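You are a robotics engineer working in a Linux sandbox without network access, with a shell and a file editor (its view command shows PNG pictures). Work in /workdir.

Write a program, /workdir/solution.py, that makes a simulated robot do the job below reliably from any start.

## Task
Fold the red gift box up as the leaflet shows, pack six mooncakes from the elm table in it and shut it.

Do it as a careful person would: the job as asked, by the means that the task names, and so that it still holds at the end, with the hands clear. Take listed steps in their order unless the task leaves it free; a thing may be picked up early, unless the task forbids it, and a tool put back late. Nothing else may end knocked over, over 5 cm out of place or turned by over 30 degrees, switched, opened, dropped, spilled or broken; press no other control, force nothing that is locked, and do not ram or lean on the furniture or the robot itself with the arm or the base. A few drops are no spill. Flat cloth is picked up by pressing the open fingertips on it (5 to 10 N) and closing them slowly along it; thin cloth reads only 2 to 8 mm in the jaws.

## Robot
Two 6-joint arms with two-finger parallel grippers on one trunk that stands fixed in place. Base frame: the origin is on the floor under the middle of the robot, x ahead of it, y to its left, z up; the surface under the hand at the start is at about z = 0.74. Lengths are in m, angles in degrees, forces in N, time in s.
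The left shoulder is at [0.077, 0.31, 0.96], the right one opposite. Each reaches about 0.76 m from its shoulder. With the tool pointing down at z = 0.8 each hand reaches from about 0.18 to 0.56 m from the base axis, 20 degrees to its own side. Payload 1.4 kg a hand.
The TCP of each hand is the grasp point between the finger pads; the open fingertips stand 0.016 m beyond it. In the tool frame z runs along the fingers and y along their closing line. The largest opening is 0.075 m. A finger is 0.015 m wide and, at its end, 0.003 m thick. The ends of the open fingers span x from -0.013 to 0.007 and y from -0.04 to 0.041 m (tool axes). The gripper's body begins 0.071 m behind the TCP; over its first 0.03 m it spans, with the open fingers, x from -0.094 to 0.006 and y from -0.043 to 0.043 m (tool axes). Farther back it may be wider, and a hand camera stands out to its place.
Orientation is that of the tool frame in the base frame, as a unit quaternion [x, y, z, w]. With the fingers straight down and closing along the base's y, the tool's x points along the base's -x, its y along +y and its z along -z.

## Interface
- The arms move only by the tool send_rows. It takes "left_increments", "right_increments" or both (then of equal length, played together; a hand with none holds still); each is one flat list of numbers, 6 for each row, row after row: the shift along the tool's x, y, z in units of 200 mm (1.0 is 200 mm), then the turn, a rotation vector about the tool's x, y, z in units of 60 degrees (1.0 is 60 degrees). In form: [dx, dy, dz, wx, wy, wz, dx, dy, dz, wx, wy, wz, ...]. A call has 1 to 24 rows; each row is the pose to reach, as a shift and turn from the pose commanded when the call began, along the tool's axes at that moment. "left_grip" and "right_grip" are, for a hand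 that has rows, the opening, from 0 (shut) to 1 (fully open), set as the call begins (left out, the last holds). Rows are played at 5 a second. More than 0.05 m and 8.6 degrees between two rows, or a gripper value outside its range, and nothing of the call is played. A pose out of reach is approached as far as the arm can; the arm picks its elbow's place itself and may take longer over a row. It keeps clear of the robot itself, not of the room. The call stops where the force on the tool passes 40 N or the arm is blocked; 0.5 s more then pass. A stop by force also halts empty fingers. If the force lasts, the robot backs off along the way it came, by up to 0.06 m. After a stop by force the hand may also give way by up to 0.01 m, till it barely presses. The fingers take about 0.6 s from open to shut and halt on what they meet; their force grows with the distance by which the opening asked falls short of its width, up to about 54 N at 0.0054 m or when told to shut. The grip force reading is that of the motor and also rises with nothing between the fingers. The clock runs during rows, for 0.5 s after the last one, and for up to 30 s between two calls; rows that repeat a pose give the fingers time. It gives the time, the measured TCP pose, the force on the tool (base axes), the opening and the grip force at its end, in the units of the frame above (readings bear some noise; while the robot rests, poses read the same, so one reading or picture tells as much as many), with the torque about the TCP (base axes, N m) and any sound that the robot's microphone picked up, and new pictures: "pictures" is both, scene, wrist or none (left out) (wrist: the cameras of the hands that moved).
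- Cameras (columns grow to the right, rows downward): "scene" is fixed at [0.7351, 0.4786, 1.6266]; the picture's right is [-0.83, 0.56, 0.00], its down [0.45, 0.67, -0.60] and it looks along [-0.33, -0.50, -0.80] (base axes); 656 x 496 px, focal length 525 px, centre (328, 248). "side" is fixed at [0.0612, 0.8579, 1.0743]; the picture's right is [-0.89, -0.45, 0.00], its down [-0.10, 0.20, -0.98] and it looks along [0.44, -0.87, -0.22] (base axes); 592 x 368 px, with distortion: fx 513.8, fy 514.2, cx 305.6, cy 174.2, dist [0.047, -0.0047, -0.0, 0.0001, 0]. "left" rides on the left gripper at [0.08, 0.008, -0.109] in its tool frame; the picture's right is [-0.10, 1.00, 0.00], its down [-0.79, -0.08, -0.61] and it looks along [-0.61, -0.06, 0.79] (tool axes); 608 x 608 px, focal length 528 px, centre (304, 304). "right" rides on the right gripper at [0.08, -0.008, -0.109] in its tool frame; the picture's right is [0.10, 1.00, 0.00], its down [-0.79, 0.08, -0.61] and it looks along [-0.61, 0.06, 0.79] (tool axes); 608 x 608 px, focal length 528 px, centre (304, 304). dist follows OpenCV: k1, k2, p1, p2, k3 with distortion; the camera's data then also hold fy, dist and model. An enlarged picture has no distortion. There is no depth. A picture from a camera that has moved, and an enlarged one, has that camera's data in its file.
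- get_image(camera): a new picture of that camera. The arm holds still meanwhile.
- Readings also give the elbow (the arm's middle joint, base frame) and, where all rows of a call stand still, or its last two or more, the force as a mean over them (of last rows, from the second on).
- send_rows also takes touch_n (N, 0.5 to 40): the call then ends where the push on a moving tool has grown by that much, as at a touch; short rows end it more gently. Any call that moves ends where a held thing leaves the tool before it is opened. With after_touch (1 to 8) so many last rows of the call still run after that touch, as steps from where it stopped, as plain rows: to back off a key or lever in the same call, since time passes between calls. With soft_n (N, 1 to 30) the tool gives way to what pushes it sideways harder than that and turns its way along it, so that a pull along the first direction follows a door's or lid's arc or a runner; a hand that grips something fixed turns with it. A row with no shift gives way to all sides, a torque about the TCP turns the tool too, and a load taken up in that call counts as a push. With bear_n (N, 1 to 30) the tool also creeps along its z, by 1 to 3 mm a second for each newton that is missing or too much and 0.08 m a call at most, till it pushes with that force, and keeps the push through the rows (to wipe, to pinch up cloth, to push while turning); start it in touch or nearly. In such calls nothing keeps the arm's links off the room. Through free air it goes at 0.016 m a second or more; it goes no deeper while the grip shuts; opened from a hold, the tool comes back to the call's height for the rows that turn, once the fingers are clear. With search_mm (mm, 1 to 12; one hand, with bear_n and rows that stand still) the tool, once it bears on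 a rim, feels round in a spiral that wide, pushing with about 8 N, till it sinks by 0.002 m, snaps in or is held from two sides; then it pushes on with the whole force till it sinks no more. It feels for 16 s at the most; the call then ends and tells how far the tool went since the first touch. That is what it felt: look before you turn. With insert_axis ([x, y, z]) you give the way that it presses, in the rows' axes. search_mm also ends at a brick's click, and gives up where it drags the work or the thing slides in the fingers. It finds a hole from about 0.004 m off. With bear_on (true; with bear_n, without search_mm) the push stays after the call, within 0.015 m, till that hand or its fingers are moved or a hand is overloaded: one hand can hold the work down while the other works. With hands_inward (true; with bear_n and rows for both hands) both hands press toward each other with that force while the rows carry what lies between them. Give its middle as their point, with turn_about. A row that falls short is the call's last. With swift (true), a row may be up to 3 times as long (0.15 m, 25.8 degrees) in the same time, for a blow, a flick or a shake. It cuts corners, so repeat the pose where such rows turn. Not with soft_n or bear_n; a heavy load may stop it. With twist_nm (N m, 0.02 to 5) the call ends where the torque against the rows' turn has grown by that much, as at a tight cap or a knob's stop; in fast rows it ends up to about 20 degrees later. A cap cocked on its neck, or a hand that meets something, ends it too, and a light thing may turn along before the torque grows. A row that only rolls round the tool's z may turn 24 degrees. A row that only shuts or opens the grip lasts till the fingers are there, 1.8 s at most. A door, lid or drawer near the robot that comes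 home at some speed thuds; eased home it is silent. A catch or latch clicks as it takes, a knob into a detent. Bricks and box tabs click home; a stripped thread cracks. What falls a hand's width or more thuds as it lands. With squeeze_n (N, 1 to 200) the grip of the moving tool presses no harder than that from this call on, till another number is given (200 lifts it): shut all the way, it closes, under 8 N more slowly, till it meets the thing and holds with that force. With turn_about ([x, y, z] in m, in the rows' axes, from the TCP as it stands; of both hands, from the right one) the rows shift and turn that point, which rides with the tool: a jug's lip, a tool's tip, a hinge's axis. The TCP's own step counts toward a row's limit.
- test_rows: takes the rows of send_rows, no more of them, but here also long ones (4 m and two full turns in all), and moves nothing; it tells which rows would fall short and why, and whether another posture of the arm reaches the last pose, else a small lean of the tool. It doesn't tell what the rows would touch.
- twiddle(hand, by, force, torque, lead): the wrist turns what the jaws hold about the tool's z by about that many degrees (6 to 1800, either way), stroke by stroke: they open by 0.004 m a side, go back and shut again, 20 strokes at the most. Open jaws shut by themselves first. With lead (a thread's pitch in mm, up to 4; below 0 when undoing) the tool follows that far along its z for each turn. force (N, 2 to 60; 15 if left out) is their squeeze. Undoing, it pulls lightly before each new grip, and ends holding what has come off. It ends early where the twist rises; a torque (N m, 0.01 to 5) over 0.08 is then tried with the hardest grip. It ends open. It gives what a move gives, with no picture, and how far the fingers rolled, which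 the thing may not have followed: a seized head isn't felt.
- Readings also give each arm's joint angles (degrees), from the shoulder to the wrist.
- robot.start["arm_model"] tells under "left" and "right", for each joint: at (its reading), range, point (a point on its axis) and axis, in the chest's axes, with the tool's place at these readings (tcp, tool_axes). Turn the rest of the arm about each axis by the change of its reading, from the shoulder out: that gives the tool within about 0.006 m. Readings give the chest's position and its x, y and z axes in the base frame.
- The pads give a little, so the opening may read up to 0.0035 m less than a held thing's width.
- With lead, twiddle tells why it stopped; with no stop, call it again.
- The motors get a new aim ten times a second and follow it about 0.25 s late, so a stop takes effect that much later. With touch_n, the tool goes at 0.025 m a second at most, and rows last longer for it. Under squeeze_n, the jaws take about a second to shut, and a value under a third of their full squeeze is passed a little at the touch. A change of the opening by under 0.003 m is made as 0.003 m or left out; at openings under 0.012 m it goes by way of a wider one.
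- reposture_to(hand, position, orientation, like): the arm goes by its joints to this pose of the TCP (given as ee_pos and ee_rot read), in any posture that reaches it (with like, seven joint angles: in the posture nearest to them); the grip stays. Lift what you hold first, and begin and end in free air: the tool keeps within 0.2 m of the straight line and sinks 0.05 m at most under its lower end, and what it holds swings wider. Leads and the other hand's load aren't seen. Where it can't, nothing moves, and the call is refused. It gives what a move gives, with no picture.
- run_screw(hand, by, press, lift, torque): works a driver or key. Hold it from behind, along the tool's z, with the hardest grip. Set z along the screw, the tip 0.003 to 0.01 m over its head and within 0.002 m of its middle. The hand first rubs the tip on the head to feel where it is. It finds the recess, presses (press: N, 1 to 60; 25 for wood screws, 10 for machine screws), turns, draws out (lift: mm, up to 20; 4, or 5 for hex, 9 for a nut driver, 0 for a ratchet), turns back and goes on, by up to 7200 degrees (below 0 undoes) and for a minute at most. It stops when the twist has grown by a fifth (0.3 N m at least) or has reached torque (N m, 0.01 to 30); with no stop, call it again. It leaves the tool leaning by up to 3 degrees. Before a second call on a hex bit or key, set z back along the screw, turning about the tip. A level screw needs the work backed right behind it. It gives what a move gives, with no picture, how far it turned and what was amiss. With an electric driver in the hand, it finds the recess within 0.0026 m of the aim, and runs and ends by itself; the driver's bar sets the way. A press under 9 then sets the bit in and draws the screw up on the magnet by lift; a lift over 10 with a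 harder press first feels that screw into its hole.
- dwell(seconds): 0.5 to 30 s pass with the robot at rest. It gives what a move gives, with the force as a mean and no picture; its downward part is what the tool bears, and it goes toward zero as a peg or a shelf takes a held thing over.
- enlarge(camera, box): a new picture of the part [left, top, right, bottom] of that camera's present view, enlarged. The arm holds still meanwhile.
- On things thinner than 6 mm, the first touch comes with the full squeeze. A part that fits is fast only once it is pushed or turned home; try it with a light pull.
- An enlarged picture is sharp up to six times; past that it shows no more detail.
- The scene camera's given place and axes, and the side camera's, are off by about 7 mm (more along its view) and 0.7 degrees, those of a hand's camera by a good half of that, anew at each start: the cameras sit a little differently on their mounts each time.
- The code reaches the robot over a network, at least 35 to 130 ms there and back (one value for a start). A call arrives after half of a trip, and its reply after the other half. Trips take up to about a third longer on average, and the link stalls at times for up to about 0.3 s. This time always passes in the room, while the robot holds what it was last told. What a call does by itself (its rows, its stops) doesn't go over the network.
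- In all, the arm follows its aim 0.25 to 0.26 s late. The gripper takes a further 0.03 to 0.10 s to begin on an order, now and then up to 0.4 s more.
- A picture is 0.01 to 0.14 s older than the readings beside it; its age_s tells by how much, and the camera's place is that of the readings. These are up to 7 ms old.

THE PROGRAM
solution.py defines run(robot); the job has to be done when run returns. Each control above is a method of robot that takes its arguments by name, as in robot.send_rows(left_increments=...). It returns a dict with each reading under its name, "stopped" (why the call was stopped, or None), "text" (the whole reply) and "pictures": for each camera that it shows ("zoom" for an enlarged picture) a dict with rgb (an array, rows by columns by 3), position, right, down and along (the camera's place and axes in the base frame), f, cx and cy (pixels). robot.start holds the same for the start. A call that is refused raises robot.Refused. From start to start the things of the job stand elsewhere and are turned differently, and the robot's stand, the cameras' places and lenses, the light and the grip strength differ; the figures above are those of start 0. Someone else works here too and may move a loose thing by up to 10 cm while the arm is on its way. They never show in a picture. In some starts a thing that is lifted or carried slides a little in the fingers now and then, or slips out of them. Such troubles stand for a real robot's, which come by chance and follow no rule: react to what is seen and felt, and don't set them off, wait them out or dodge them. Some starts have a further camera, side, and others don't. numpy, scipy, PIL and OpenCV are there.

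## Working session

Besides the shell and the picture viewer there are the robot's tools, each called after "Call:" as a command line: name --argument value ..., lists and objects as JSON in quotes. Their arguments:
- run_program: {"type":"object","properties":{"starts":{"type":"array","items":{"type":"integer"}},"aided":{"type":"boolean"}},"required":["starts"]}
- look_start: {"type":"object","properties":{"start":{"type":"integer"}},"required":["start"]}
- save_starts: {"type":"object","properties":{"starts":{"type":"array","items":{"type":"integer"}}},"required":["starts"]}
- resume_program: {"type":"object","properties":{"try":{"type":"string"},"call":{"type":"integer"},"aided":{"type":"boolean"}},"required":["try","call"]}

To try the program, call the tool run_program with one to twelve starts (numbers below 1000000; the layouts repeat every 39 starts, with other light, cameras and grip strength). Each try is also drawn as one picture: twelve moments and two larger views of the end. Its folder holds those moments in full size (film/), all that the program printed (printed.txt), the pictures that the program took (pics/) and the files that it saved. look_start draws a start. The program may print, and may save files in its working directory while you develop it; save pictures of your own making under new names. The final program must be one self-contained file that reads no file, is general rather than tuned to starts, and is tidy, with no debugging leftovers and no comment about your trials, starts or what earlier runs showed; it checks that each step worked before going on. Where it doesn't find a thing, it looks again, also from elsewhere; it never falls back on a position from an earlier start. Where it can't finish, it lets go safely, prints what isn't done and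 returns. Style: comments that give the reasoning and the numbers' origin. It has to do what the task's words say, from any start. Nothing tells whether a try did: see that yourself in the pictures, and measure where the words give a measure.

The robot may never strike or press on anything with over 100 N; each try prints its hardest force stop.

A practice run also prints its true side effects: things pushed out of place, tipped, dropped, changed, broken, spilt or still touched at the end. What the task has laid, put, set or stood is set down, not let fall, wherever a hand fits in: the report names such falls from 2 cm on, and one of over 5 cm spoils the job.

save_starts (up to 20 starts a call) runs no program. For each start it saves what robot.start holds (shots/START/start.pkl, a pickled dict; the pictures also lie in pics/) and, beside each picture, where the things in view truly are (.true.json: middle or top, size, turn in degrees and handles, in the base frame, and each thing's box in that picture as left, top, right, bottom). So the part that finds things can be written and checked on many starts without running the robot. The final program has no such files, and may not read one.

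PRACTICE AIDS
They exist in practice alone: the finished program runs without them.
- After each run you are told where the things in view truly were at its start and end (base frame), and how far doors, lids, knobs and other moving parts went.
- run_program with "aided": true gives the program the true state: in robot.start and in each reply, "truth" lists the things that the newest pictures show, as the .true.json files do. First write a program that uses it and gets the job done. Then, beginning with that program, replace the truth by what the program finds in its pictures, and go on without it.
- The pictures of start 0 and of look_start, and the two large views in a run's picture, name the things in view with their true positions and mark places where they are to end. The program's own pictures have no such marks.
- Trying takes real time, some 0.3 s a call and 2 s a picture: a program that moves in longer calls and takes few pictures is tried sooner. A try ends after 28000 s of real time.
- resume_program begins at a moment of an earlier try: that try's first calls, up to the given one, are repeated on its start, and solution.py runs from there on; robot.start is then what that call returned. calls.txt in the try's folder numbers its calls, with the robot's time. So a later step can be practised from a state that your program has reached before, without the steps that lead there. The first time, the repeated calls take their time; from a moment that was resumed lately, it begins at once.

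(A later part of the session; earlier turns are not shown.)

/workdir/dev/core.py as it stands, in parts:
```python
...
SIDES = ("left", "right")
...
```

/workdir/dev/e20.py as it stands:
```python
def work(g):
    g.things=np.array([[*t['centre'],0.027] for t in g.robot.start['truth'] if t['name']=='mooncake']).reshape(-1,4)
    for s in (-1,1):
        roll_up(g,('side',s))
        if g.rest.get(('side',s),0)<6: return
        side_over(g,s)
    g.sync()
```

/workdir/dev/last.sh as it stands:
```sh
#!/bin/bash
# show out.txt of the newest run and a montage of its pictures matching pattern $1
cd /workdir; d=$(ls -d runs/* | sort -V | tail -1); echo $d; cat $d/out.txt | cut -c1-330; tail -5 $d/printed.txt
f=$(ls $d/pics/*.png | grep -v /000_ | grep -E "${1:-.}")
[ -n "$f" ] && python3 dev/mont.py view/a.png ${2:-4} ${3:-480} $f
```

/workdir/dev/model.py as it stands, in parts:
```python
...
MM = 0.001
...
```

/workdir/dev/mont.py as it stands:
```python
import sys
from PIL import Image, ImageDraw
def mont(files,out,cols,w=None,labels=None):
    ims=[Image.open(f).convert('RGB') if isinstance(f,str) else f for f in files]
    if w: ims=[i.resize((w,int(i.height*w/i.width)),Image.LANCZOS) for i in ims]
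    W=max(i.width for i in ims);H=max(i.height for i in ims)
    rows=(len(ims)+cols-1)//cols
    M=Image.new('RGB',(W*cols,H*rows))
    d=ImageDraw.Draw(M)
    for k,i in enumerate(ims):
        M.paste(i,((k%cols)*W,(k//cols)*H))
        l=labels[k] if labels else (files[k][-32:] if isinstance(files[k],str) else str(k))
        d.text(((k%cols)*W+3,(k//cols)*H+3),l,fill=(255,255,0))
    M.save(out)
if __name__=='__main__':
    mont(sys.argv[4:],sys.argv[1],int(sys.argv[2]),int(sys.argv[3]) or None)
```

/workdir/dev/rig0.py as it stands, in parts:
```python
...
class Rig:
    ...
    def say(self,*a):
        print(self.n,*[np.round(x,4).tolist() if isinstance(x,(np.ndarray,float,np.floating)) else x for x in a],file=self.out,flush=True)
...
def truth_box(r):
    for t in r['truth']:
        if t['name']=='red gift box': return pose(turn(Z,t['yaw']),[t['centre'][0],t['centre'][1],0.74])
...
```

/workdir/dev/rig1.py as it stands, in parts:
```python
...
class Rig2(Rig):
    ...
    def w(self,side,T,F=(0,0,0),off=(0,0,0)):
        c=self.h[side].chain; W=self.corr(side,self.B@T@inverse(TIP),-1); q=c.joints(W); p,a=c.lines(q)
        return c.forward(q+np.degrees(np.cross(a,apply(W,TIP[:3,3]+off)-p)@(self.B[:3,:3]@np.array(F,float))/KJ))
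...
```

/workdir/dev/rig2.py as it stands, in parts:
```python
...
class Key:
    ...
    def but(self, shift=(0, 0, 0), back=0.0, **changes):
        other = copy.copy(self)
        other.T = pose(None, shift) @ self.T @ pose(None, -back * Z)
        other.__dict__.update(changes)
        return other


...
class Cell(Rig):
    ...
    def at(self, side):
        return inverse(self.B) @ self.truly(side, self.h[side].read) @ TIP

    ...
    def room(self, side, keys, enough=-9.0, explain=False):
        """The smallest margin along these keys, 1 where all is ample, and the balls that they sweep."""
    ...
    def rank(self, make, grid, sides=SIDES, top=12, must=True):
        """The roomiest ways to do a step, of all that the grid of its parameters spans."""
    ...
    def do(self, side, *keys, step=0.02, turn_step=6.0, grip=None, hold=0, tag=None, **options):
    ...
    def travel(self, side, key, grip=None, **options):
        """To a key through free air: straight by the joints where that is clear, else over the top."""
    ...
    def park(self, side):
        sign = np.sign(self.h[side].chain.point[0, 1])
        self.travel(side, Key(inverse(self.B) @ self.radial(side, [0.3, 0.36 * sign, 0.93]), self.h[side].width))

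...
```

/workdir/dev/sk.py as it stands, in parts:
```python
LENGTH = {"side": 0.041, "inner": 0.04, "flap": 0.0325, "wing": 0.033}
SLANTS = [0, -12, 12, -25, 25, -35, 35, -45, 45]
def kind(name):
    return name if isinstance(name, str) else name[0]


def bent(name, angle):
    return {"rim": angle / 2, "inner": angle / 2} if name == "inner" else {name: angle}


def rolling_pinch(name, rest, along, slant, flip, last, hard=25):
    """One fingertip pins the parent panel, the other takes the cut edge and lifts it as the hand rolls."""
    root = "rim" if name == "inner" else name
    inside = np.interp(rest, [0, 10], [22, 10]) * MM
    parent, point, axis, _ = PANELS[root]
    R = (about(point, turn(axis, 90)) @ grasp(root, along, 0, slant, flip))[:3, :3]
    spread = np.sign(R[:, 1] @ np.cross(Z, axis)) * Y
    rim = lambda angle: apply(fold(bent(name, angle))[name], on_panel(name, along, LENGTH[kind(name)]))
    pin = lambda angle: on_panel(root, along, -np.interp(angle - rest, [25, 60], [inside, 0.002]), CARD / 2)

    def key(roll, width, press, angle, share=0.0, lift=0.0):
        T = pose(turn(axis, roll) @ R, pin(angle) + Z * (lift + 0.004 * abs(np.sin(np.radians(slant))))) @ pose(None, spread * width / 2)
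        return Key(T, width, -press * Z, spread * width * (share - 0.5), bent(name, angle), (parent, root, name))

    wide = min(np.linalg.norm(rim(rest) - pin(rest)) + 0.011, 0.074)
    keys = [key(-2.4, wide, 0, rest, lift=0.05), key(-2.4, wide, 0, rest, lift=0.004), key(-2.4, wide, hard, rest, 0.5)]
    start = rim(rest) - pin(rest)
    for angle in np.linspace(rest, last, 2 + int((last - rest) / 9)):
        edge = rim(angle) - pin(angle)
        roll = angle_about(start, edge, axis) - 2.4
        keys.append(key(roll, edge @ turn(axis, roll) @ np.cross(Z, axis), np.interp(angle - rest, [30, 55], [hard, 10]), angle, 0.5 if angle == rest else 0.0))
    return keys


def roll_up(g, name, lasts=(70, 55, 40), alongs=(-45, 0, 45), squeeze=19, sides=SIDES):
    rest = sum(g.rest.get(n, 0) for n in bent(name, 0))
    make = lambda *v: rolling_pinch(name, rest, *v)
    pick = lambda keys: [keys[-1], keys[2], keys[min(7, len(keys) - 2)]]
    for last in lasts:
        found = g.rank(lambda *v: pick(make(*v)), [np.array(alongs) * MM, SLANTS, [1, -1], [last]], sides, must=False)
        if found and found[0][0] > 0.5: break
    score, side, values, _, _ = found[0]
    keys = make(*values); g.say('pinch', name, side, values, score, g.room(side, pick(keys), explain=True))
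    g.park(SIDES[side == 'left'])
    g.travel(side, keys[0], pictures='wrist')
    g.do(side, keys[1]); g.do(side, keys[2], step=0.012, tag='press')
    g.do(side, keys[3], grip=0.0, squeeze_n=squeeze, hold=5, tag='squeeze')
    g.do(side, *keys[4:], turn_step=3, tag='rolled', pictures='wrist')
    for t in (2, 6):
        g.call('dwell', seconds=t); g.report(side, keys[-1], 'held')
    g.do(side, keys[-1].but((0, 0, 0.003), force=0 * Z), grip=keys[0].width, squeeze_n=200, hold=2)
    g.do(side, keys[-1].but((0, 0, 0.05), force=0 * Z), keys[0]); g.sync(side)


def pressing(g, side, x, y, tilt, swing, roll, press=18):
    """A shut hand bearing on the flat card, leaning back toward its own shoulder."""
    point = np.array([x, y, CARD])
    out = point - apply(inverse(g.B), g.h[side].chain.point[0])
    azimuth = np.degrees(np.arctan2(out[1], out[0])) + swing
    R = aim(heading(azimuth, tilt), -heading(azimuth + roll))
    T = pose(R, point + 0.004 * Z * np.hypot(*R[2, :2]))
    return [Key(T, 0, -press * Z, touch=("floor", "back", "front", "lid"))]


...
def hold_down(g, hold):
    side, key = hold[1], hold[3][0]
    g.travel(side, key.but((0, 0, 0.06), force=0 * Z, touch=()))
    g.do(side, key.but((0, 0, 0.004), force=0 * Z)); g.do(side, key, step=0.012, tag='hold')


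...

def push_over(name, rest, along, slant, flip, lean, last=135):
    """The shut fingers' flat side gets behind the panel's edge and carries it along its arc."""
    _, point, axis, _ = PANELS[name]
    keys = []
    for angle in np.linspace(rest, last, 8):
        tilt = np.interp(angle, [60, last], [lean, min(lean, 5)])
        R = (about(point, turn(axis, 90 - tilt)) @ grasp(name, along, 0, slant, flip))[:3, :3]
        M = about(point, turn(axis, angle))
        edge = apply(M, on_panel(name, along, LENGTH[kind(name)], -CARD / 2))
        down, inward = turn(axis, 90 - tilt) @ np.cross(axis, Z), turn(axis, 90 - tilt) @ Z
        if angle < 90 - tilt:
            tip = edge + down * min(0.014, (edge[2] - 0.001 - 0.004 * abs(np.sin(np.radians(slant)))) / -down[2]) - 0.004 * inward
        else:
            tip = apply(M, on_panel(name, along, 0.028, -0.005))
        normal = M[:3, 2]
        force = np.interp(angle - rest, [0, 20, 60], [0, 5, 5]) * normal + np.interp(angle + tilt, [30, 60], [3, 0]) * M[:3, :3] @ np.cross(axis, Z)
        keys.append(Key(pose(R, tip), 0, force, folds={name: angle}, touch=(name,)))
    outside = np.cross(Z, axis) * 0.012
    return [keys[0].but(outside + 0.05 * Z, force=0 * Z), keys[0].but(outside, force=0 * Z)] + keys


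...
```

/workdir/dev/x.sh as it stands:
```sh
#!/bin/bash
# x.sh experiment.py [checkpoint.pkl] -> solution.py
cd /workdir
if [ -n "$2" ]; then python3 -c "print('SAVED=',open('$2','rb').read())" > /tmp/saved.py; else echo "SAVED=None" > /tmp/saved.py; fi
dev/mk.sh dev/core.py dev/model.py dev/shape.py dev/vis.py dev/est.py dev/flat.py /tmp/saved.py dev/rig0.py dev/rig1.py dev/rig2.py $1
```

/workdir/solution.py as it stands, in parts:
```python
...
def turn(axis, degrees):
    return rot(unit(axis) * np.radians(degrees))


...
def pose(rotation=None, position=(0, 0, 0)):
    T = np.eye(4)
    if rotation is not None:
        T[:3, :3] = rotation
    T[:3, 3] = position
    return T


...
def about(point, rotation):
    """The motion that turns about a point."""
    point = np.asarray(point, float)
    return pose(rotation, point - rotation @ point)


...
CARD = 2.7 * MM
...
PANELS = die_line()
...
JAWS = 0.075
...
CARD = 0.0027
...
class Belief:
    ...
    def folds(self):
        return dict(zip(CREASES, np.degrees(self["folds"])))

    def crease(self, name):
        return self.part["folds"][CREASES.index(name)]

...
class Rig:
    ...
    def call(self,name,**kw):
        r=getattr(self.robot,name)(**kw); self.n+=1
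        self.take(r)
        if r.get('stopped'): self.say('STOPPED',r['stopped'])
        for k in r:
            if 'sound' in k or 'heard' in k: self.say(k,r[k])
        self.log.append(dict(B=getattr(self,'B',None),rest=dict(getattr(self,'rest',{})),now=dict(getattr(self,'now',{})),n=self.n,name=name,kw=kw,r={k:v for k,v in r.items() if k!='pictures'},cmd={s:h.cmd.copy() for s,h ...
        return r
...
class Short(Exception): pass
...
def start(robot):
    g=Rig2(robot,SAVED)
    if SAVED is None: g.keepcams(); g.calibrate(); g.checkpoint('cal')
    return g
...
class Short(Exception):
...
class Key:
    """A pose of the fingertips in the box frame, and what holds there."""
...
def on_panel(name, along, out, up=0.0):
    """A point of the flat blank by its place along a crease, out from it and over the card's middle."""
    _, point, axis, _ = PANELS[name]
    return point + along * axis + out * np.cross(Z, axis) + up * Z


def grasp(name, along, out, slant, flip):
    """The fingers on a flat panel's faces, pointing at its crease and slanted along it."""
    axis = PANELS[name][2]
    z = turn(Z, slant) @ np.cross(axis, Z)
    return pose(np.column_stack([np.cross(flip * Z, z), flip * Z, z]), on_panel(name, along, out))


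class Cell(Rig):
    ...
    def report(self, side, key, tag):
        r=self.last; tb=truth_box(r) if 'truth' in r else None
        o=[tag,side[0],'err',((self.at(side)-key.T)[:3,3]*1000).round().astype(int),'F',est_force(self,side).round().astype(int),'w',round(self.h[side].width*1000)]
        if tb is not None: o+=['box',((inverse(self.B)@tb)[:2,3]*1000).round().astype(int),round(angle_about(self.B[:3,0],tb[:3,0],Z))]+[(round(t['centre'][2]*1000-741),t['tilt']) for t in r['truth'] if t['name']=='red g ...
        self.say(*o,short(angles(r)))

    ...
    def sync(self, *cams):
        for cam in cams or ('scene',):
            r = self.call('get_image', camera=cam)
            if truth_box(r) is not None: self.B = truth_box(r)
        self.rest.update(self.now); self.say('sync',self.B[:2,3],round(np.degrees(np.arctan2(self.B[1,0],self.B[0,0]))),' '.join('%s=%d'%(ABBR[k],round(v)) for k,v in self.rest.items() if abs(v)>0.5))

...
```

```bash
cd /workdir && cat > dev/e21.py <<'E'
def work(g):
    name=('side',1)
    for side in ('right',):
      g.park(SIDES[side=='left'])
      for slant,flip,hard,sq in [(0,1,25,19),(0,-1,25,19),(0,1,18,14),(0,1,18,19),(12,1,25,19),(-12,1,25,19),(12,-1,25,19),(-12,-1,25,19),(25,1,22,17),(-25,1,22,17),(25,-1,22,17),(-25,-1,22,17),(0,1,25,12),(0,1,25,26)]:
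        keys=rolling_pinch(name,0,0.0,slant,flip,22,hard)
        rm=g.room(side,[keys[2],keys[-1]],explain=True)
        if rm[0]<0: g.say('skip',slant,flip,rm); continue
        g.travel(side,keys[0],pictures='wrist')
        g.do(side,keys[1],keys[1].but((0,0,-0.007)),step=0.012); g.do(side,keys[2],step=0.015)
        e=((g.at(side)-keys[2].T)[:3,3]*1000).round()
        g.do(side,keys[3],grip=0.0,squeeze_n=sq,hold=5); w=[round(g.h[side].width*1000)]; a=[]
        for k in keys[4:]:
            g.do(side,k,turn_step=3); w.append(round(g.h[side].width*1000)); a.append(round(g.now.get(name,-1)))
        g.do(side,keys[3].but(force=0*Z),turn_step=7); g.do(side,keys[1],grip=0.074,squeeze_n=200); g.do(side,keys[0],pictures='wrist')
        g.B=truth_box(g.last)
        g.say(slant,flip,hard,sq,'cam down' if keys[2].T[2,0]<-0.1 else 'cam up' if keys[2].T[2,0]>0.1 else '','err',e,'w',w,'angles',a,'rest',g.now.get(name),g.B[:2,3])
E
dev/x.sh "dev/sk.py dev/e21.py" runs/009_start32/cp_cal.pkl
```

```text
(no output)
```

Call:
resume_program --try "009_start32" --call 10 --aided true

```text
start 32: the program ran to its end; ended at 82 s after 31 calls; force stops 0; side effects: none; picture: runs/037_start32/film.png
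truly, at the start (base frame, m): red gift box middle [0.422, 0.037, 0.741], turned -179.0 degrees; mooncake middle [0.487, -0.297, 0.753], turned -10.0 degrees; red gift box inside top [0.422, 0.035, 0.743], turned -179.0 degrees; mooncake middle [0.638, -0.2, 0.753], turned 44.0 degrees; mooncake middle [0.501, 0.286, 0.753], turned -73.0 degrees; mooncake middle [0.642, 0.145, 0.753], turned 20.0 degrees; mooncake middle [0.407, -0.313, 0.753], turned -39.0 degrees; mooncake middle [0.353, 0.274, 0.753], turned -104.0 degrees; red gift box right lid wing middle [0.317, -0.152, 0.741], turned to 0.0 degrees (shut 90.0, open 0.0); red gift box right back ear middle [0.306, -0.059, 0.741], turned to 0.0 degrees (shut 90.0, open 0.0); red gift box lid middle [0.425, -0.147, 0.741], turned to 0.0 degrees (shut 90.0, open 0.0); red gift box back wall middle [0.423, -0.058, 0.741], turned to -0.0 degrees (shut 90.0, open 0.0); red gift box right side middle [0.305, 0.035, 0.741], turned to 0.0 degrees (shut 90.0, open 0.0); red gift box lid flap middle [0.426, -0.233, 0.741], turned to 0.0 degrees (shut 90.0, open 0.0); green lead middle [0.393, 0.445, 0.742]; wide green plug middle [0.372, 0.559, 0.744], turned -107.0 degrees
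truly, at the end (base frame, m): red gift box middle [0.487, 0.028, 0.742], turned 176.0 degrees; mooncake middle [0.487, -0.297, 0.753], turned -10.0 degrees; red gift box inside top [0.487, 0.026, 0.743], turned 176.0 degrees; mooncake middle [0.638, -0.2, 0.753], turned 44.0 degrees; mooncake middle [0.501, 0.286, 0.753], turned -73.0 degrees; mooncake middle [0.644, 0.146, 0.753], turned 21.0 degrees; mooncake middle [0.407, -0.313, 0.753], turned -39.0 degrees; mooncake middle [0.353, 0.274, 0.753], turned -104.0 degrees; red gift box right side middle [0.371, 0.036, 0.745], turned to 9.7 degrees (shut 90.0, open 0.0); red gift box right back ear middle [0.364, -0.058, 0.745], turned to 0.0 degrees (shut 90.0, open 0.0); red gift box right front ear middle [0.378, 0.132, 0.745], turned to 0.0 degrees (shut 90.0, open 0.0); red gift box back wall middle [0.48, -0.067, 0.742], turned to -0.0 degrees (shut 90.0, open 0.0); red gift box front wall middle [0.494, 0.122, 0.742], turned to 0.0 degrees (shut 90.0, open 0.0); red gift box right lid wing middle [0.367, -0.151, 0.742], turned to 0.1 degrees (shut 90.0, open 0.0); red gift box wall top middle [0.496, 0.146, 0.742], turned to -0.0 degrees (shut 90.0, open 0.0); red gift box inner wall middle [0.497, 0.17, 0.742], turned to -0.0 degrees (shut 90.0, open 0.0)
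truly, parts that move: red gift box right lid wing turns from 90 (shut) to 0 (open) degrees: 0 at the start, 0 to 0.1 on the way, 0.1 at the end; red gift box right back ear turns from 90 (shut) to 0 (open) degrees: 0 at the start, 0 to 0 on the way, 0 at the end; red gift box lid turns from 90 (shut) to 0 (open) degrees: 0 at the start, 0 to 0 on the way, 0 at the end; red gift box back wall turns from 90 (shut) to 0 (open) degrees: -0 at the start, -0 to -0 on the way, -0 at the end; red gift box right side turns from 90 (shut) to 0 (open) degrees: 0 at the start, 0 to 28.4 on the way, 9.7 at the end; red gift box lid flap turns from 90 (shut) to 0 (open) degrees: 0 at the start, 0 to 0 on the way, 0 at the end; red gift box right front ear turns from 90 (shut) to 0 (open) degrees: 0 at the start, 0 to 0 on the way, 0 at the end; red gift box inner wall turns from 90 (shut) to 0 (open) degrees: 0 at the start, 0 to 0 on the way, -0 at the end
```

```bash
cd /workdir && dev/last.sh zzz
```

```text
runs/037_start32
11 skip 0 1 (np.float64(-2.04), ('joints', 0))
21 0 -1 25 19  err [5.0, -2.0, 2.0] w [62, 62, 62, 61] angles [8, 15, 22] rest 4.6 [0.465, 0.03]
21 skip 0 1 (np.float64(-1.88), ('joints', 0))
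21 skip 0 1 (np.float64(-1.88), ('joints', 0))
21 skip 12 1 (np.float64(-1.59), ('joints', 0))
21 skip -12 1 (np.float64(-2.25), ('joints', 0))
31 12 -1 25 19 cam down err [4.0, 2.0, 1.0] w [62, 62, 58, 54] angles [11, 19, 26] rest 6.8 [0.475, 0.029]
31 skip -12 -1 (-9.0, 'reach')
31 skip 25 1 (np.float64(-1.48), ('joints', 1))
31 skip -25 1 (-9.0, 'reach')
41 25 -1 22 17 cam down err [5.0, 5.0, -0.0] w [63, 62, 61, 59] angles [14, 21, 28] rest 9.7 [0.487, 0.028]
41 skip -25 -1 (-9.0, 'reach')
41 skip 0 1 (np.float64(-1.9), ('joints', 0))
41 skip 0 1 (np.float64(-1.9), ('joints', 0))
41 checkpoint end call 41
```

```bash
cd /workdir && python3 - <<'E'
p='/workdir/dev/sk.py'; s=open(p).read()
s=s.replace("""    for last in lasts:
        found = g.rank(lambda *v: pick(make(*v)), [np.array(alongs) * MM, SLANTS, [1, -1], [last]], sides, must=False)
        if found and found[0][0] > 0.5: break
""","""    for slant, last in itertools.product((0, 8, 16, 24), lasts):
        found = g.rank(lambda *v: pick(make(*v)), [np.array(alongs) * MM, {slant, -slant}, [1, -1], [last]], sides, must=False)
        if found and found[0][0] > 0.15: break
""").replace("alongs=(-45, 0, 45)","alongs=(-55, -25, 0, 25, 55)")
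s=s.replace("g.do(side, keys[1]); g.do(side, keys[2], step=0.012, tag='press')","g.do(side, keys[1], keys[1].but((0, 0, -0.007)), step=0.012); g.do(side, keys[2], step=0.015, tag='press')")
s=s.replace("    g.do(side, *keys[4:], turn_step=3, tag='rolled', pictures='wrist')\n","    for k in range(4, len(keys), 2): g.do(side, *keys[k:k + 2], turn_step=3, tag='rolled')\n")
s=s.replace("g.do(side, key.but((0, 0, 0.004), force=0 * Z)); g.do(side, key, step=0.012, tag='hold')","g.do(side, key.but((0, 0, 0.004), force=0 * Z), key.but((0, 0, -0.003), force=0 * Z), step=0.012); g.do(side, key, step=0.015, tag='hold')")
open(p,'w').write(s)
E
dev/x.sh "dev/sk.py dev/e20.py" runs/009_start32/cp_cal.pkl
```

```text
(no output)
```

Call:
resume_program --try "009_start32" --call 10 --aided true

```text
start 32: the program ran to its end; ended at 177 s after 56 calls; force stops 0; side effects: none; picture: runs/038_start32/film.png
truly, at the start (base frame, m): red gift box middle [0.422, 0.037, 0.741], turned -179.0 degrees; mooncake middle [0.487, -0.297, 0.753], turned -10.0 degrees; red gift box inside top [0.422, 0.035, 0.743], turned -179.0 degrees; mooncake middle [0.638, -0.2, 0.753], turned 44.0 degrees; mooncake middle [0.501, 0.286, 0.753], turned -73.0 degrees; mooncake middle [0.642, 0.145, 0.753], turned 20.0 degrees; mooncake middle [0.407, -0.313, 0.753], turned -39.0 degrees; mooncake middle [0.353, 0.274, 0.753], turned -104.0 degrees; red gift box right lid wing middle [0.317, -0.152, 0.741], turned to 0.0 degrees (shut 90.0, open 0.0); red gift box right back ear middle [0.306, -0.059, 0.741], turned to 0.0 degrees (shut 90.0, open 0.0); red gift box lid middle [0.425, -0.147, 0.741], turned to 0.0 degrees (shut 90.0, open 0.0); red gift box back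 wall middle [0.423, -0.058, 0.741], turned to -0.0 degrees (shut 90.0, open 0.0); red gift box right side middle [0.305, 0.035, 0.741], turned to 0.0 degrees (shut 90.0, open 0.0); red gift box lid flap middle [0.426, -0.233, 0.741], turned to 0.0 degrees (shut 90.0, open 0.0); green lead middle [0.393, 0.445, 0.742]; wide green plug middle [0.372, 0.559, 0.744], turned -107.0 degrees
truly, at the end (base frame, m): red gift box middle [0.466, 0.041, 0.742], turned 164.0 degrees; mooncake middle [0.487, -0.297, 0.753], turned -10.0 degrees; red gift box inside top [0.465, 0.039, 0.743], turned 164.0 degrees; mooncake middle [0.638, -0.2, 0.753], turned 44.0 degrees; mooncake middle [0.501, 0.286, 0.753], turned -73.0 degrees; mooncake middle [0.642, 0.145, 0.753], turned 20.0 degrees; mooncake middle [0.407, -0.313, 0.753], turned -39.0 degrees; mooncake middle [0.353, 0.274, 0.753], turned -104.0 degrees; red gift box back wall middle [0.44, -0.051, 0.742], turned to 0.0 degrees (shut 90.0, open 0.0); red gift box right side middle [0.353, 0.072, 0.747], turned to 15.6 degrees (shut 90.0, open 0.0); red gift box left back ear middle [0.553, -0.081, 0.746], turned to 0.0 degrees (shut 90.0, open 0.0); red gift box right front ear middle [0.379, 0.165, 0.747], turned to 0.0 degrees (shut 90.0, open 0.0); red gift box left side middle [0.578, 0.01, 0.746], turned to 11.4 degrees (shut 90.0, open 0.0); red gift box lid middle [0.416, -0.137, 0.742], turned to -0.0 degrees (shut 90.0, open 0.0); red gift box right back ear middle [0.328, -0.019, 0.747], turned to 0.0 degrees (shut 90.0, open 0.0); red gift box left lid wing middle [0.519, -0.168, 0.742], turned to 0.0 degrees (shut 90.0, open 0.0)
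truly, parts that move: red gift box right lid wing turns from 90 (shut) to 0 (open) degrees: 0 at the start, 0 to 0 on the way, 0 at the end; red gift box right back ear turns from 90 (shut) to 0 (open) degrees: 0 at the start, 0 to 0 on the way, 0 at the end; red gift box lid turns from 90 (shut) to 0 (open) degrees: 0 at the start, 0 to 0 on the way, -0 at the end; red gift box back wall turns from 90 (shut) to 0 (open) degrees: -0 at the start, -0 to 0.1 on the way, 0 at the end; red gift box right side turns from 90 (shut) to 0 (open) degrees: 0 at the start, 0 to 38.8 on the way, 15.6 at the end; red gift box lid flap turns from 90 (shut) to 0 (open) degrees: 0 at the start, 0 to 0 on the way, 0 at the end; red gift box right front ear turns from 90 (shut) to 0 (open) degrees: 0 at the start, 0 to 0 on the way, 0 at the end; red gift box left front ear turns from 90 (shut) to 0 (open) degrees: 0 at the start, 0 to 0 on the way, -0 at the end
```

```bash
cd /workdir && dev/last.sh zzz
```

```text
runs/038_start32
10 pinch ('side', -1) left [np.float64(-0.055), 0, 1, 70] 0.3264 (np.float64(0.3), ('joints', 2))
14 press l err [4, -2, -7] F [0, 0, -23] w 75 box [0, 1] 0 (0, 0) 
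15 squeeze l err [5, -2, -7] F [0, 0, -23] w 59 box [-1, 1] 0 (0, 0) 
16 rolled l err [7, -1, -7] F [-3, 0, -24] w 59 box [-1, 1] 0 (0, 0) ls=16
17 rolled l err [16, -4, -11] F [-3, 0, -22] w 30 box [-1, 0] 0 (0, 0) ls=10
18 rolled l err [23, -2, -15] F [-8, 2, -17] w 0 box [-4, -1] -1 (0, 0) ls=10
19 rolled l err [11, 0, -18] F [-1, -1, -8] w 0 box [-12, 1] -1 (0, 0) ls=10
20 held l err [11, 0, -18] F [-1, -1, -8] w 0 box [-12, 1] -1 (0, 0) ls=10
21 held l err [11, 0, -18] F [-1, -1, -8] w 0 box [-12, 1] -1 (0, 0) ls=10
24 sync [0.459, 0.033] 174 ls=10
24 pair 0.3817 (np.float64(0.38168389898793875), 'right', [np.float64(0.045), -45, 1, -5]) (1.2, 'left', [array([-0.05 , -0.055]), 10, 0, 60]) 0.0485
28 hold l err [1, -3, -4] F [0, 0, -17] w 0 box [0, 0] 0 (0, 0) ls=10
30 beside r err [-2, -1, 2] F [0, 0, 0] w 0 box [0, 0] 0 (0, 0) ls=10
31 push r err [3, -2, 4] F [4, 0, 1] w 0 box [1, 0] 0 (0, 0) ls=15
32 push r err [22, -9, -1] F [2, 1, 1] w 0 box [6, -3] -3 (0, 0) ls=11
33 push r err [45, 2, -21] F [0, 0, 0] w 0 box [6, -3] -3 (0, 0) ls=11
34 push r err [30, 4, -16] F [0, 0, -3] w 0 box [6, -3] -3 (0, 0) ls=11
35 held r err [30, 4, -17] F [0, 0, -3] w 0 box [6, -3] -3 (0, 0) ls=11
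38 sync [0.453, 0.037] 171 ls=11
38 pinch ('side', 1) left [np.float64(0.055), 0, -1, 40] 0.6675 (np.float64(0.61), ('joints', 1))
42 press l err [6, -2, -2] F [0, 0, -25] w 74 box [0, 0] 0 (0, 0) 
43 squeeze l err [6, -3, -1] F [0, 0, -25] w 65 box [0, 0] 0 (0, 0) 
44 rolled l err [6, -4, -1] F [3, 1, -25] w 64 box [0, 0] 0 (0, 0) rs=18
45 rolled l err [-5, -3, -5] F [2, 1, -22] w 38 box [1, -1] 0 (0, 0) rs=12
46 rolled l err [-13, -3, -8] F [2, 1, -17] w 20 box [2, -1] 0 (0, 0) rs=12
47 held l err [-19, -3, -13] F [2, 0, -15] w 0 box [4, -1] 0 (0, 0) rs=12
48 held l err [-19, -3, -13] F [2, 0, -15] w 0 box [4, -1] 0 (0, 0) rs=12
51 sync [0.45, 0.038] 171 ls=11 rs=12
51 pair 0.6477 (np.float64(0.6477417313561028), 'left', [np.float64(0.045), 0, 1, 35]) (1.2, 'right', [array([-0.05 ,  0.055]), 22, 35, -60]) 0.0498
55 hold r err [0, 1, -2] F [0, 0, -18] w 0 box [0, 0] 0 (0, 0) ls=11
57 beside l err [-1, 1, 6] F [-5, -1, -6] w 0 box [0, 0] 0 (0, 0) ls=11 rs=12
58 push l err [4, -4, 2] F [-6, 0, -1] w 0 box [-3, -2] -1 (0, 0) ls=11 rs=15
59 push l err [6, -14, -3] F [-4, 2, 3] w 0 box [-8, -5] -4 (1, 0) ls=11 rs=34
60 push l err [18, -17, -7] F [-7, 2, -1] w 0 box [-10, -6] -5 (0, 0) ls=11 rs=39
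61 push l err [37, -19, -8] F [-7, 2, -2] w 0 box [-13, -6] -6 (0, 0) ls=11 rs=30
62 held l err [35, -20, -9] F [-7, 2, -2] w 0 box [-14, -5] -6 (0, 0) ls=11 rs=29
65 sync [0.466, 0.041] 164 ls=11 rs=16
66 sync [0.466, 0.041] 164 ls=11 rs=16
66 checkpoint end call 66
```

```bash
cd /workdir && cp dev/sk.py dev/sk_old.py && python3 - <<'E'
s=open('/workdir/dev/sk.py').read()
a=s.index('def rolling_pinch'); b=s.index('def pressing')
new='''def section(name, angle, out, up=-CARD / 2):
    """A point of a bent panel in the plane across its crease, as (outward + i upward) from the crease."""
    root = (6.7 * MM * np.exp(0.5j * np.radians(angle))) if name == "inner" else 0
    return root + (out + 1j * up) * np.exp(1j * np.radians(angle))


def pinch_course(name, rest, most, goal):
    """(panel angle, hand's roll, jaw width) while one fingertip pins the parent and the other folds."""
    length = LENGTH[kind(name)]
    pin = -min(0.066 - section(name, rest, length).real, 0.044) + 0.5j * CARD
    edge = lambda angle, roll: (section(name, angle, length) - pin) * np.exp(-1j * np.radians(roll))
    angles = np.arange(rest, goal + 0.1, 1.0)
    rolls = np.arange(-2.0, 70, 0.25)
    course, sliding = [], False
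    for angle in angles:
        if not sliding:
            roll = rolls[np.abs(edge(angle, rolls).imag - edge(rest, -2).imag).argmin()]
            sliding = angle - roll >= (50 if roll < most else 42)
            if roll >= most and not sliding:
                break
            since = angle, roll
        else:
            over = min(np.angle(section(name, max(angle, 115), 0.6 * length) - pin, deg=True), most)
            roll = np.interp(angle, [since[0], max(115, since[0] + 10)], [since[1], over])
        if angle - roll <= 90:
            width = edge(angle, roll).real
        else:
            width = ((section(name, angle, 0) - pin) * np.exp(-1j * np.radians(angle))).imag / np.sin(np.radians(roll - angle))
        course.append((angle, roll, width))
    return pin, np.array(course)


def pinch_keys(name, rest, along, slant, flip, most, goal, press):
    root = "rim" if name == "inner" else name
    parent, point, axis, _ = PANELS[root]
    R = (about(point, turn(axis, 90)) @ grasp(root, along, 0, slant, flip))[:3, :3]
    spread = np.sign(R[:, 1] @ np.cross(Z, axis)) * Y
    if (name, rest, most, goal) not in COURSES: COURSES[name, rest, most, goal] = pinch_course(name, rest, most, goal)
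    pin, course = COURSES[name, rest, most, goal]
    pin = on_panel(root, along, pin.real, pin.imag + 0.004 * abs(np.sin(np.radians(slant))))

    def key(angle, roll, width, press=press, share=0.0):
        T = pose(turn(axis, roll) @ R, pin) @ pose(None, spread * width / 2)
        return Key(T, width, -press * Z, spread * width * (share - 0.5), bent(name, angle), (parent, root, name))

    steps = np.linspace(0, len(course) - 1, 2 + len(course) // 14).round().astype(int)
    return [key(rest, -2, min(course[0, 2] + 0.009, JAWS), share=0.5 if rest < 25 else 0.2), key(*course[0], share=0.4 if rest < 25 else 0.2)] + [key(*course[k]) for k in steps[1:]]


COURSES = {}


def pinch(g, name, goal, alongs=(-55, -25, 0, 25, 55), sides=SIDES, wait=10):
    rest = round(sum(g.rest.get(n, 0) for n in bent(name, 0)))
    first = rest < 4
    goal, press, squeeze = (min(goal, 48 if name == "inner" else 25), 25, 20) if first else (goal, 22, 14)
    make = lambda *v: pinch_keys(name, rest, *v, goal, press)
    pick = lambda keys: [keys[-1], keys[0], keys[(len(keys) + 1) // 2]]
    for most, slant in (itertools.product([30], (0, 8, 16, 24)) if first else itertools.product((36, 28, 20), (0, 12, 24, 32))):
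        found = g.rank(lambda *v: pick(make(*v)), [np.array(alongs) * MM, {slant, -slant}, [1, -1], [most]], sides, must=False)
        if found and found[0][0] > 0.25: break
    else: g.say('no pinch', name); raise Short()
    score, side, values, _, _ = found[0]
    keys = make(*values); g.say('pinch', name, side, np.round(values,3), score, g.room(side, pick(keys), explain=True), [(round(sum(k.folds.values())), round(k.width * 1000)) for k in keys])
    g.park(SIDES[side == 'left'])
    free = keys[0].but(force=0 * Z)
    g.travel(side, free.but((0, 0, 0.055)), pictures='wrist')
    g.do(side, free.but((0, 0, 0.005)), free.but((0, 0, -0.003)), step=0.012); g.do(side, keys[0], step=0.015, tag='press')
    for k, key in enumerate(keys[1:], 1):
        last = k == len(keys) - 1
        slide = sum(key.folds.values()) > 85
        g.do(side, key, grip=key.width - (0.0015 if slide else 0.005), squeeze_n=squeeze + 4 * slide, turn_step=3, hold=2 if k == 1 else 0, tag='fold')
    g.call('dwell', seconds=5 if first else wait); g.report(side, keys[-1], 'held')
    back = [k for k in keys[-2:0:-1] if sum(k.folds.values()) > 0.55 * sum(keys[-1].folds.values())]
    for key in back[1::2]:
        g.do(side, key.but(force=0.6 * key.force), grip=key.width, turn_step=8)
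    key = (keys[-1:] + back[1::2])[-1]
    g.do(side, key.but((0, 0, 0.003), force=0 * Z), grip=key.width + 0.004, squeeze_n=200, turn_step=8, step=0.03)
    g.do(side, key.but((0, 0, 0.003), force=0 * Z, back=0.05), grip=min(key.width + 0.02, JAWS)); g.sync(side)


'''
open('/workdir/dev/sk.py','w').write(s[:a]+new+s[b:s.index('def push_over')])
E
cat > dev/e20.py <<'E'
def work(g):
    g.things=np.array([[*t['centre'],0.027] for t in g.robot.start['truth'] if t['name']=='mooncake']).reshape(-1,4)
    for s in (-1,1):
        for k in range(5):
            if g.rest.get(('side',s),0)>72: break
            pinch(g,('side',s),135)
    g.sync()
E
dev/x.sh "dev/sk.py dev/e20.py" runs/009_start32/cp_cal.pkl
python3 - <<'E'
import sys; sys.path.insert(0,'/workdir')
from solution import *
for name in (('side',1),'inner','flap'):
  for rest,most in ((0,30),(7,36),(7,20),(26,36),(26,20),(45,36),(70,28)):
    pin,c=pinch_course(name,rest,most,135 if rest else 25)
    print(name,rest,most,round(pin.real*1000),[(int(a),int(r),int(w*1000)) for a,r,w in c[np.linspace(0,len(c)-1,7).astype(int)]])
E
```

```text
('side', 1) 0 30 -25 [(0, -2, 66), (4, 0, 65), (8, 3, 65), (12, 5, 65), (16, 8, 65), (20, 10, 64), (25, 13, 64)]
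('side', 1) 7 36 -25 [(7, -2, 65), (17, 4, 65), (27, 10, 64), (37, 16, 62), (47, 22, 60), (57, 29, 58), (67, 35, 55)]
('side', 1) 7 20 -25 [(7, -2, 65), (12, 1, 65), (18, 4, 65), (24, 8, 64), (30, 12, 63), (36, 16, 62), (42, 19, 61)]
('side', 1) 26 36 -29 [(26, -2, 65), (44, 8, 62), (62, 17, 57), (80, 25, 50), (98, 31, 41), (116, 36, 30), (135, 36, 20)]
('side', 1) 26 20 -29 [(26, -2, 65), (44, 8, 62), (62, 17, 57), (80, 20, 48), (98, 20, 36), (116, 20, 26), (135, 20, 22)]
('side', 1) 45 36 -36 [(45, -2, 65), (60, 5, 60), (75, 13, 55), (90, 22, 49), (105, 30, 42), (120, 36, 34), (135, 36, 26)]
('side', 1) 70 28 -44 [(70, -2, 57), (80, 4, 55), (91, 12, 51), (102, 19, 47), (113, 26, 42), (124, 28, 37), (135, 28, 32)]
inner 0 30 -19 [(0, -2, 66), (4, 0, 65), (8, 3, 65), (12, 6, 65), (16, 8, 65), (20, 11, 65), (25, 14, 64)]
inner 7 36 -19 [(7, -2, 65), (16, 4, 65), (26, 10, 64), (35, 16, 63), (45, 23, 61), (54, 29, 59), (64, 35, 57)]
inner 7 20 -19 [(7, -2, 65), (12, 1, 65), (18, 5, 65), (23, 8, 64), (29, 12, 64), (34, 15, 63), (40, 19, 62)]
inner 26 36 -23 [(26, -2, 65), (44, 8, 62), (62, 19, 58), (80, 29, 52), (98, 32, 42), (116, 36, 32), (135, 36, 23)]
inner 26 20 -23 [(26, -2, 65), (44, 8, 62), (62, 19, 58), (80, 20, 48), (98, 20, 36), (116, 20, 27), (135, 20, 25)]
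inner 45 36 -31 [(45, -2, 64), (60, 5, 60), (75, 13, 56), (90, 22, 50), (105, 30, 43), (120, 36, 35), (135, 36, 28)]
inner 70 28 -44 [(70, -2, 63), (80, 4, 60), (91, 12, 57), (102, 19, 53), (113, 26, 48), (124, 28, 43), (135, 28, 39)]
flap 0 30 -34 [(0, -2, 66), (4, 0, 66), (8, 2, 65), (12, 4, 65), (16, 6, 65), (20, 7, 65), (25, 10, 64)]
flap 7 36 -34 [(7, -2, 65), (28, 8, 64), (49, 18, 60), (71, 28, 53), (92, 34, 45), (113, 32, 34), (135, 32, 24)]
flap 7 20 -34 [(7, -2, 65), (14, 1, 65), (22, 5, 64), (29, 8, 63), (37, 12, 62), (44, 16, 61), (52, 19, 59)]
flap 26 36 -36 [(26, -2, 65), (44, 5, 62), (62, 13, 57), (80, 19, 50), (98, 24, 42), (116, 30, 34), (135, 29, 26)]
flap 26 20 -36 [(26, -2, 65), (44, 5, 62), (62, 13, 57), (80, 15, 49), (98, 18, 40), (116, 20, 33), (135, 20, 28)]
flap 45 36 -42 [(45, -2, 65), (60, 3, 61), (75, 9, 56), (90, 15, 50), (105, 21, 43), (120, 25, 37), (135, 24, 32)]
flap 70 28 -44 [(70, -2, 55), (80, 3, 52), (91, 10, 49), (102, 16, 45), (113, 23, 41), (124, 24, 37), (135, 23, 33)]
```

Call:
resume_program --try "009_start32" --call 10 --aided true

```text
start 32: the program ran to its end; ended at 254 s after 120 calls; force stops 1, the hardest at 40 N; side effects: none; picture: runs/039_start32/film.png
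truly, at the start (base frame, m): red gift box middle [0.422, 0.037, 0.741], turned -179.0 degrees; mooncake middle [0.487, -0.297, 0.753], turned -10.0 degrees; red gift box inside top [0.422, 0.035, 0.743], turned -179.0 degrees; mooncake middle [0.638, -0.2, 0.753], turned 44.0 degrees; mooncake middle [0.501, 0.286, 0.753], turned -73.0 degrees; mooncake middle [0.642, 0.145, 0.753], turned 20.0 degrees; mooncake middle [0.407, -0.313, 0.753], turned -39.0 degrees; mooncake middle [0.353, 0.274, 0.753], turned -104.0 degrees; red gift box right lid wing middle [0.317, -0.152, 0.741], turned to 0.0 degrees (shut 90.0, open 0.0); red gift box right back ear middle [0.306, -0.059, 0.741], turned to 0.0 degrees (shut 90.0, open 0.0); red gift box lid middle [0.425, -0.147, 0.741], turned to 0.0 degrees (shut 90.0, open 0.0); red gift box back wall middle [0.423, -0.058, 0.741], turned to -0.0 degrees (shut 90.0, open 0.0); red gift box right side middle [0.305, 0.035, 0.741], turned to 0.0 degrees (shut 90.0, open 0.0); red gift box lid flap middle [0.426, -0.233, 0.741], turned to 0.0 degrees (shut 90.0, open 0.0); green lead middle [0.393, 0.445, 0.742]; wide green plug middle [0.372, 0.559, 0.744], turned -107.0 degrees
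truly, at the end (base frame, m): red gift box middle [0.422, 0.037, 0.742], turned -179.0 degrees; mooncake middle [0.487, -0.297, 0.753], turned -10.0 degrees; red gift box inside top [0.422, 0.036, 0.743], turned -179.0 degrees; mooncake middle [0.638, -0.2, 0.753], turned 44.0 degrees; mooncake middle [0.501, 0.286, 0.753], turned -73.0 degrees; mooncake middle [0.642, 0.145, 0.753], turned 20.0 degrees; mooncake middle [0.407, -0.313, 0.753], turned -39.0 degrees; mooncake middle [0.353, 0.274, 0.753], turned -104.0 degrees; red gift box right side middle [0.305, 0.035, 0.742], turned to 0.0 degrees (shut 90.0, open 0.0); red gift box right back ear middle [0.307, -0.059, 0.742], turned to 0.0 degrees (shut 90.0, open 0.0); red gift box right front ear middle [0.303, 0.132, 0.742], turned to 0.1 degrees (shut 90.0, open 0.0); red gift box back wall middle [0.423, -0.057, 0.742], turned to 0.0 degrees (shut 90.0, open 0.0); red gift box front wall middle [0.42, 0.132, 0.742], turned to 0.1 degrees (shut 90.0, open 0.0); red gift box right lid wing middle [0.318, -0.151, 0.742], turned to 0.0 degrees (shut 90.0, open 0.0); red gift box wall top middle [0.42, 0.156, 0.742], turned to -0.0 degrees (shut 90.0, open 0.0); red gift box lid middle [0.425, -0.147, 0.742], turned to -0.0 degrees (shut 90.0, open 0.0)
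truly, parts that move: red gift box right lid wing turns from 90 (shut) to 0 (open) degrees: 0 at the start, 0 to 0 on the way, 0 at the end; red gift box right back ear turns from 90 (shut) to 0 (open) degrees: 0 at the start, 0 to 0 on the way, 0 at the end; red gift box lid turns from 90 (shut) to 0 (open) degrees: 0 at the start, 0 to 0 on the way, -0 at the end; red gift box back wall turns from 90 (shut) to 0 (open) degrees: -0 at the start, -0 to -0 on the way, 0 at the end; red gift box right side turns from 90 (shut) to 0 (open) degrees: 0 at the start, 0 to 0 on the way, 0 at the end; red gift box lid flap turns from 90 (shut) to 0 (open) degrees: 0 at the start, 0 to 0 on the way, 0 at the end; red gift box right front ear turns from 90 (shut) to 0 (open) degrees: 0 at the start, 0 to 0.1 on the way, 0.1 at the end; red gift box left front ear turns from 90 (shut) to 0 (open) degrees: 0 at the start, 0 to 0 on the way, 0 at the end
```

```bash
cd /workdir && dev/last.sh zzz
```

```text
runs/039_start32
10 pinch ('side', -1) left [-0.055, 0.0, 1.0, 30.0] 0.3435 (np.float64(0.31), ('joints', 0)) [(0, 75), (0, 66), (12, 66), (25, 64)]
14 press l err [4, -2, -6] F [0, 0, -23] w 75 box [0, 1] 0 (0, 0) 
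15 fold l err [4, -2, -6] F [-1, 0, -24] w 63 box [0, 1] 0 (0, 0) 
16 fold l err [5, 0, -6] F [-3, 0, -24] w 62 box [0, 1] 0 (0, 0) ls=1
17 fold l err [9, -1, -7] F [-3, 0, -24] w 59 box [0, 1] 0 (0, 0) ls=1
18 held l err [9, -1, -7] F [-3, 0, -24] w 59 box [0, 1] 0 (0, 0) ls=1
21 sync [0.422, 0.037] -179 ls=1
21 pinch ('side', -1) left [-0.055, 0.0, 1.0, 30.0] 0.3127 (np.float64(0.28), ('joints', 0)) [(1, 75), (1, 66), (13, 66), (25, 64)]
26 press l err [2, -4, -6] F [0, 0, -24] w 75 box [1, 0] 0 (0, 0) ls=1
27 fold l err [3, -2, -6] F [-1, 0, -23] w 62 box [0, 0] 0 (0, 0) ls=1
28 fold l err [3, -1, -6] F [-3, 0, -24] w 62 box [0, 0] 0 (0, 0) ls=1
29 fold l err [6, -3, -7] F [-3, 0, -24] w 58 box [0, 0] 0 (0, 0) ls=1
30 held l err [7, -3, -7] F [-3, 0, -24] w 58 box [0, 0] 0 (0, 0) ls=1
33 sync [0.422, 0.037] -179 ls=1
33 pinch ('side', -1) left [-0.055, 0.0, 1.0, 30.0] 0.3127 (np.float64(0.28), ('joints', 0)) [(1, 75), (1, 66), (13, 66), (25, 64)]
38 press l err [3, -3, -6] F [0, 0, -23] w 75 box [0, 0] 0 (0, 0) ls=1
39 fold l err [4, -1, -7] F [-1, 0, -23] w 62 box [0, -1] 0 (0, 0) ls=1
40 fold l err [3, -1, -5] F [-3, 0, -24] w 62 box [0, -1] 0 (0, 0) ls=1
41 fold l err [8, -1, -7] F [-3, 0, -24] w 59 box [-1, -1] 0 (0, 0) ls=1
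42 held l err [7, -2, -7] F [-3, 0, -24] w 59 box [-1, -1] 0 (0, 0) ls=1
45 sync [0.423, 0.038] -179 ls=1
45 pinch ('side', -1) left [-0.055, 0.0, 1.0, 30.0] 0.3275 (np.float64(0.3), ('joints', 0)) [(1, 75), (1, 66), (13, 66), (25, 64)]
50 press l err [4, -2, -7] F [0, 0, -23] w 74 box [0, 0] 0 (0, 0) ls=1
51 fold l err [4, -2, -6] F [-1, 0, -24] w 63 box [0, 0] 0 (0, 0) ls=1
52 fold l err [5, -2, -7] F [-3, 0, -24] w 62 box [0, 0] 0 (0, 0) ls=12
53 fold l err [7, -2, -7] F [-3, 0, -24] w 61 box [0, 0] 0 (0, 0) ls=23
54 held l err [7, -2, -7] F [-3, 0, -24] w 61 box [0, 0] 0 (0, 0) ls=23
57 sync [0.423, 0.038] -179 ls=8
57 pinch ('side', -1) left [-0.055, 0.0, 1.0, 36.0] 0.2854 (np.float64(0.26), ('joints', 2)) [(8, 75), (8, 66), (20, 65), (32, 63), (44, 61), (56, 58), (68, 55)]
62 press l err [1, -3, -4] F [0, 0, -21] w 74 box [0, 0] 0 (0, 0) ls=8
63 fold l err [2, -2, -4] F [-1, 0, -21] w 62 box [0, 0] 0 (0, 0) ls=8
64 fold l err [3, -1, -5] F [-3, 0, -21] w 60 box [0, 0] 0 (0, 0) ls=19
65 fold l err [4, -2, -5] F [-3, 0, -21] w 60 box [0, 0] 0 (0, 0) ls=24
66 STOPPED stopped in row 2 (left hand): the force on the tool passed its limit at 40 N (the readings are from after the stop); the commanded pose is now the measured one
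66 fold l err [-3, 2, -2] F [0, 0, 0] w 57 box [0, 0] 0 (1, 0) ls=9
67 STOPPED stopped in row 8 (left hand): the arm was blocked (hand on something outside); the commanded pose is now the measured one
67 fold l err [-5, 4, 3] F [0, 0, 0] w 54 box [-1, 0] 0 (1, 0) ls=9
68 STOPPED stopped in row 10 (left hand): the arm was blocked (hand on something outside); the commanded pose is now the measured one
68 fold l err [-4, 3, 4] F [0, 0, 0] w 51 box [-1, 0] 0 (1, 0) ls=9
69 held l err [-2, 2, 2] F [-1, 0, 0] w 50 box [-1, 0] 0 (1, 0) ls=9
73 sync [0.421, 0.037] -179 ls=9
73 pinch ('side', 1) left [-0.025, 0.0, 1.0, 30.0] 1.2 (np.float64(2.19), ('joints', 0)) [(0, 75), (0, 66), (12, 66), (25, 64)]
78 press l err [13, -6, 1] F [-1, 0, -26] w 75 box [0, 0] 0 (0, 0) 
79 fold l err [11, -6, 0] F [0, 0, -26] w 62 box [1, 0] 0 (0, 0) 
80 fold l err [13, -7, 0] F [2, 1, -25] w 62 box [1, 0] 0 (0, 0) 
81 fold l err [10, -6, 0] F [3, 1, -25] w 58 box [1, 0] 0 (0, 0) 
82 held l err [10, -6, 0] F [3, 1, -25] w 58 box [1, 0] 0 (0, 0) 
85 sync [0.421, 0.037] -179 ls=9
85 pinch ('side', 1) left [-0.025, 0.0, 1.0, 30.0] 1.2 (np.float64(2.19), ('joints', 0)) [(0, 75), (0, 66), (12, 66), (25, 64)]
89 press l err [13, -5, 0] F [-1, 0, -26] w 75 box [0, 0] 0 (0, 0) 
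90 fold l err [11, -5, 0] F [0, 0, -26] w 63 box [1, 0] 0 (0, 0) 
91 fold l err [11, -6, 0] F [3, 1, -25] w 60 box [1, 0] 0 (0, 0) 
92 fold l err [10, -5, 0] F [3, 1, -25] w 59 box [1, 0] 0 (0, 0) 
93 held l err [10, -5, -1] F [2, 1, -25] w 59 box [1, 0] 0 (0, 0) 
96 sync [0.422, 0.037] -179 ls=9
96 pinch ('side', 1) left [-0.025, 0.0, 1.0, 30.0] 1.2 (np.float64(2.17), ('joints', 0)) [(0, 75), (0, 66), (12, 66), (25, 64)]
100 press l err [13, -6, 1] F [-1, 0, -26] w 75 box [0, 0] 0 (0, 0) 
101 fold l err [11, -7, 0] F [0, 0, -26] w 61 box [0, 0] 0 (0, 0) 
102 fold l err [12, -7, -1] F [3, 1, -25] w 61 box [0, 0] 0 (0, 0) 
103 fold l err [11, -6, 0] F [3, 0, -24] w 60 box [0, 0] 0 (0, 0) 
104 held l err [11, -6, 0] F [3, 0, -24] w 60 box [0, 0] 0 (0, 0) 
107 sync [0.422, 0.038] -179 ls=9
107 pinch ('side', 1) left [-0.025, 0.0, 1.0, 30.0] 1.2 (np.float64(2.19), ('joints', 0)) [(0, 75), (0, 66), (12, 66), (25, 64)]
111 press l err [13, -5, 1] F [-1, 0, -27] w 75 box [0, 0] 0 (0, 0) 
112 fold l err [13, -6, 0] F [0, 0, -26] w 63 box [0, 1] 0 (0, 0) 
113 fold l err [13, -6, 0] F [2, 0, -25] w 63 box [0, 1] 0 (0, 0) 
114 fold l err [11, -5, 0] F [2, 1, -25] w 59 box [1, 1] 0 (0, 0) 
115 held l err [11, -5, 0] F [2, 1, -25] w 59 box [1, 1] 0 (0, 0) 
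118 sync [0.421, 0.037] -179 ls=9
118 pinch ('side', 1) left [-0.025, 0.0, 1.0, 30.0] 1.2 (np.float64(2.19), ('joints', 0)) [(0, 75), (0, 66), (12, 66), (25, 64)]
122 press l err [12, -6, 1] F [-1, 0, -26] w 75 box [-1, 0] 0 (0, 0) 
123 fold l err [10, -6, 0] F [0, 0, -26] w 61 box [0, 0] 0 (0, 0) 
124 fold l err [11, -7, 0] F [3, 1, -25] w 61 box [0, 0] 0 (0, 0) 
125 fold l err [10, -6, 0] F [3, 1, -25] w 60 box [0, 0] 0 (0, 0) 
126 held l err [10, -6, 0] F [3, 1, -25] w 60 box [0, 0] 0 (0, 0) 
129 sync [0.422, 0.037] -179 ls=9
130 sync [0.422, 0.037] -179 ls=9
130 checkpoint end call 130
```

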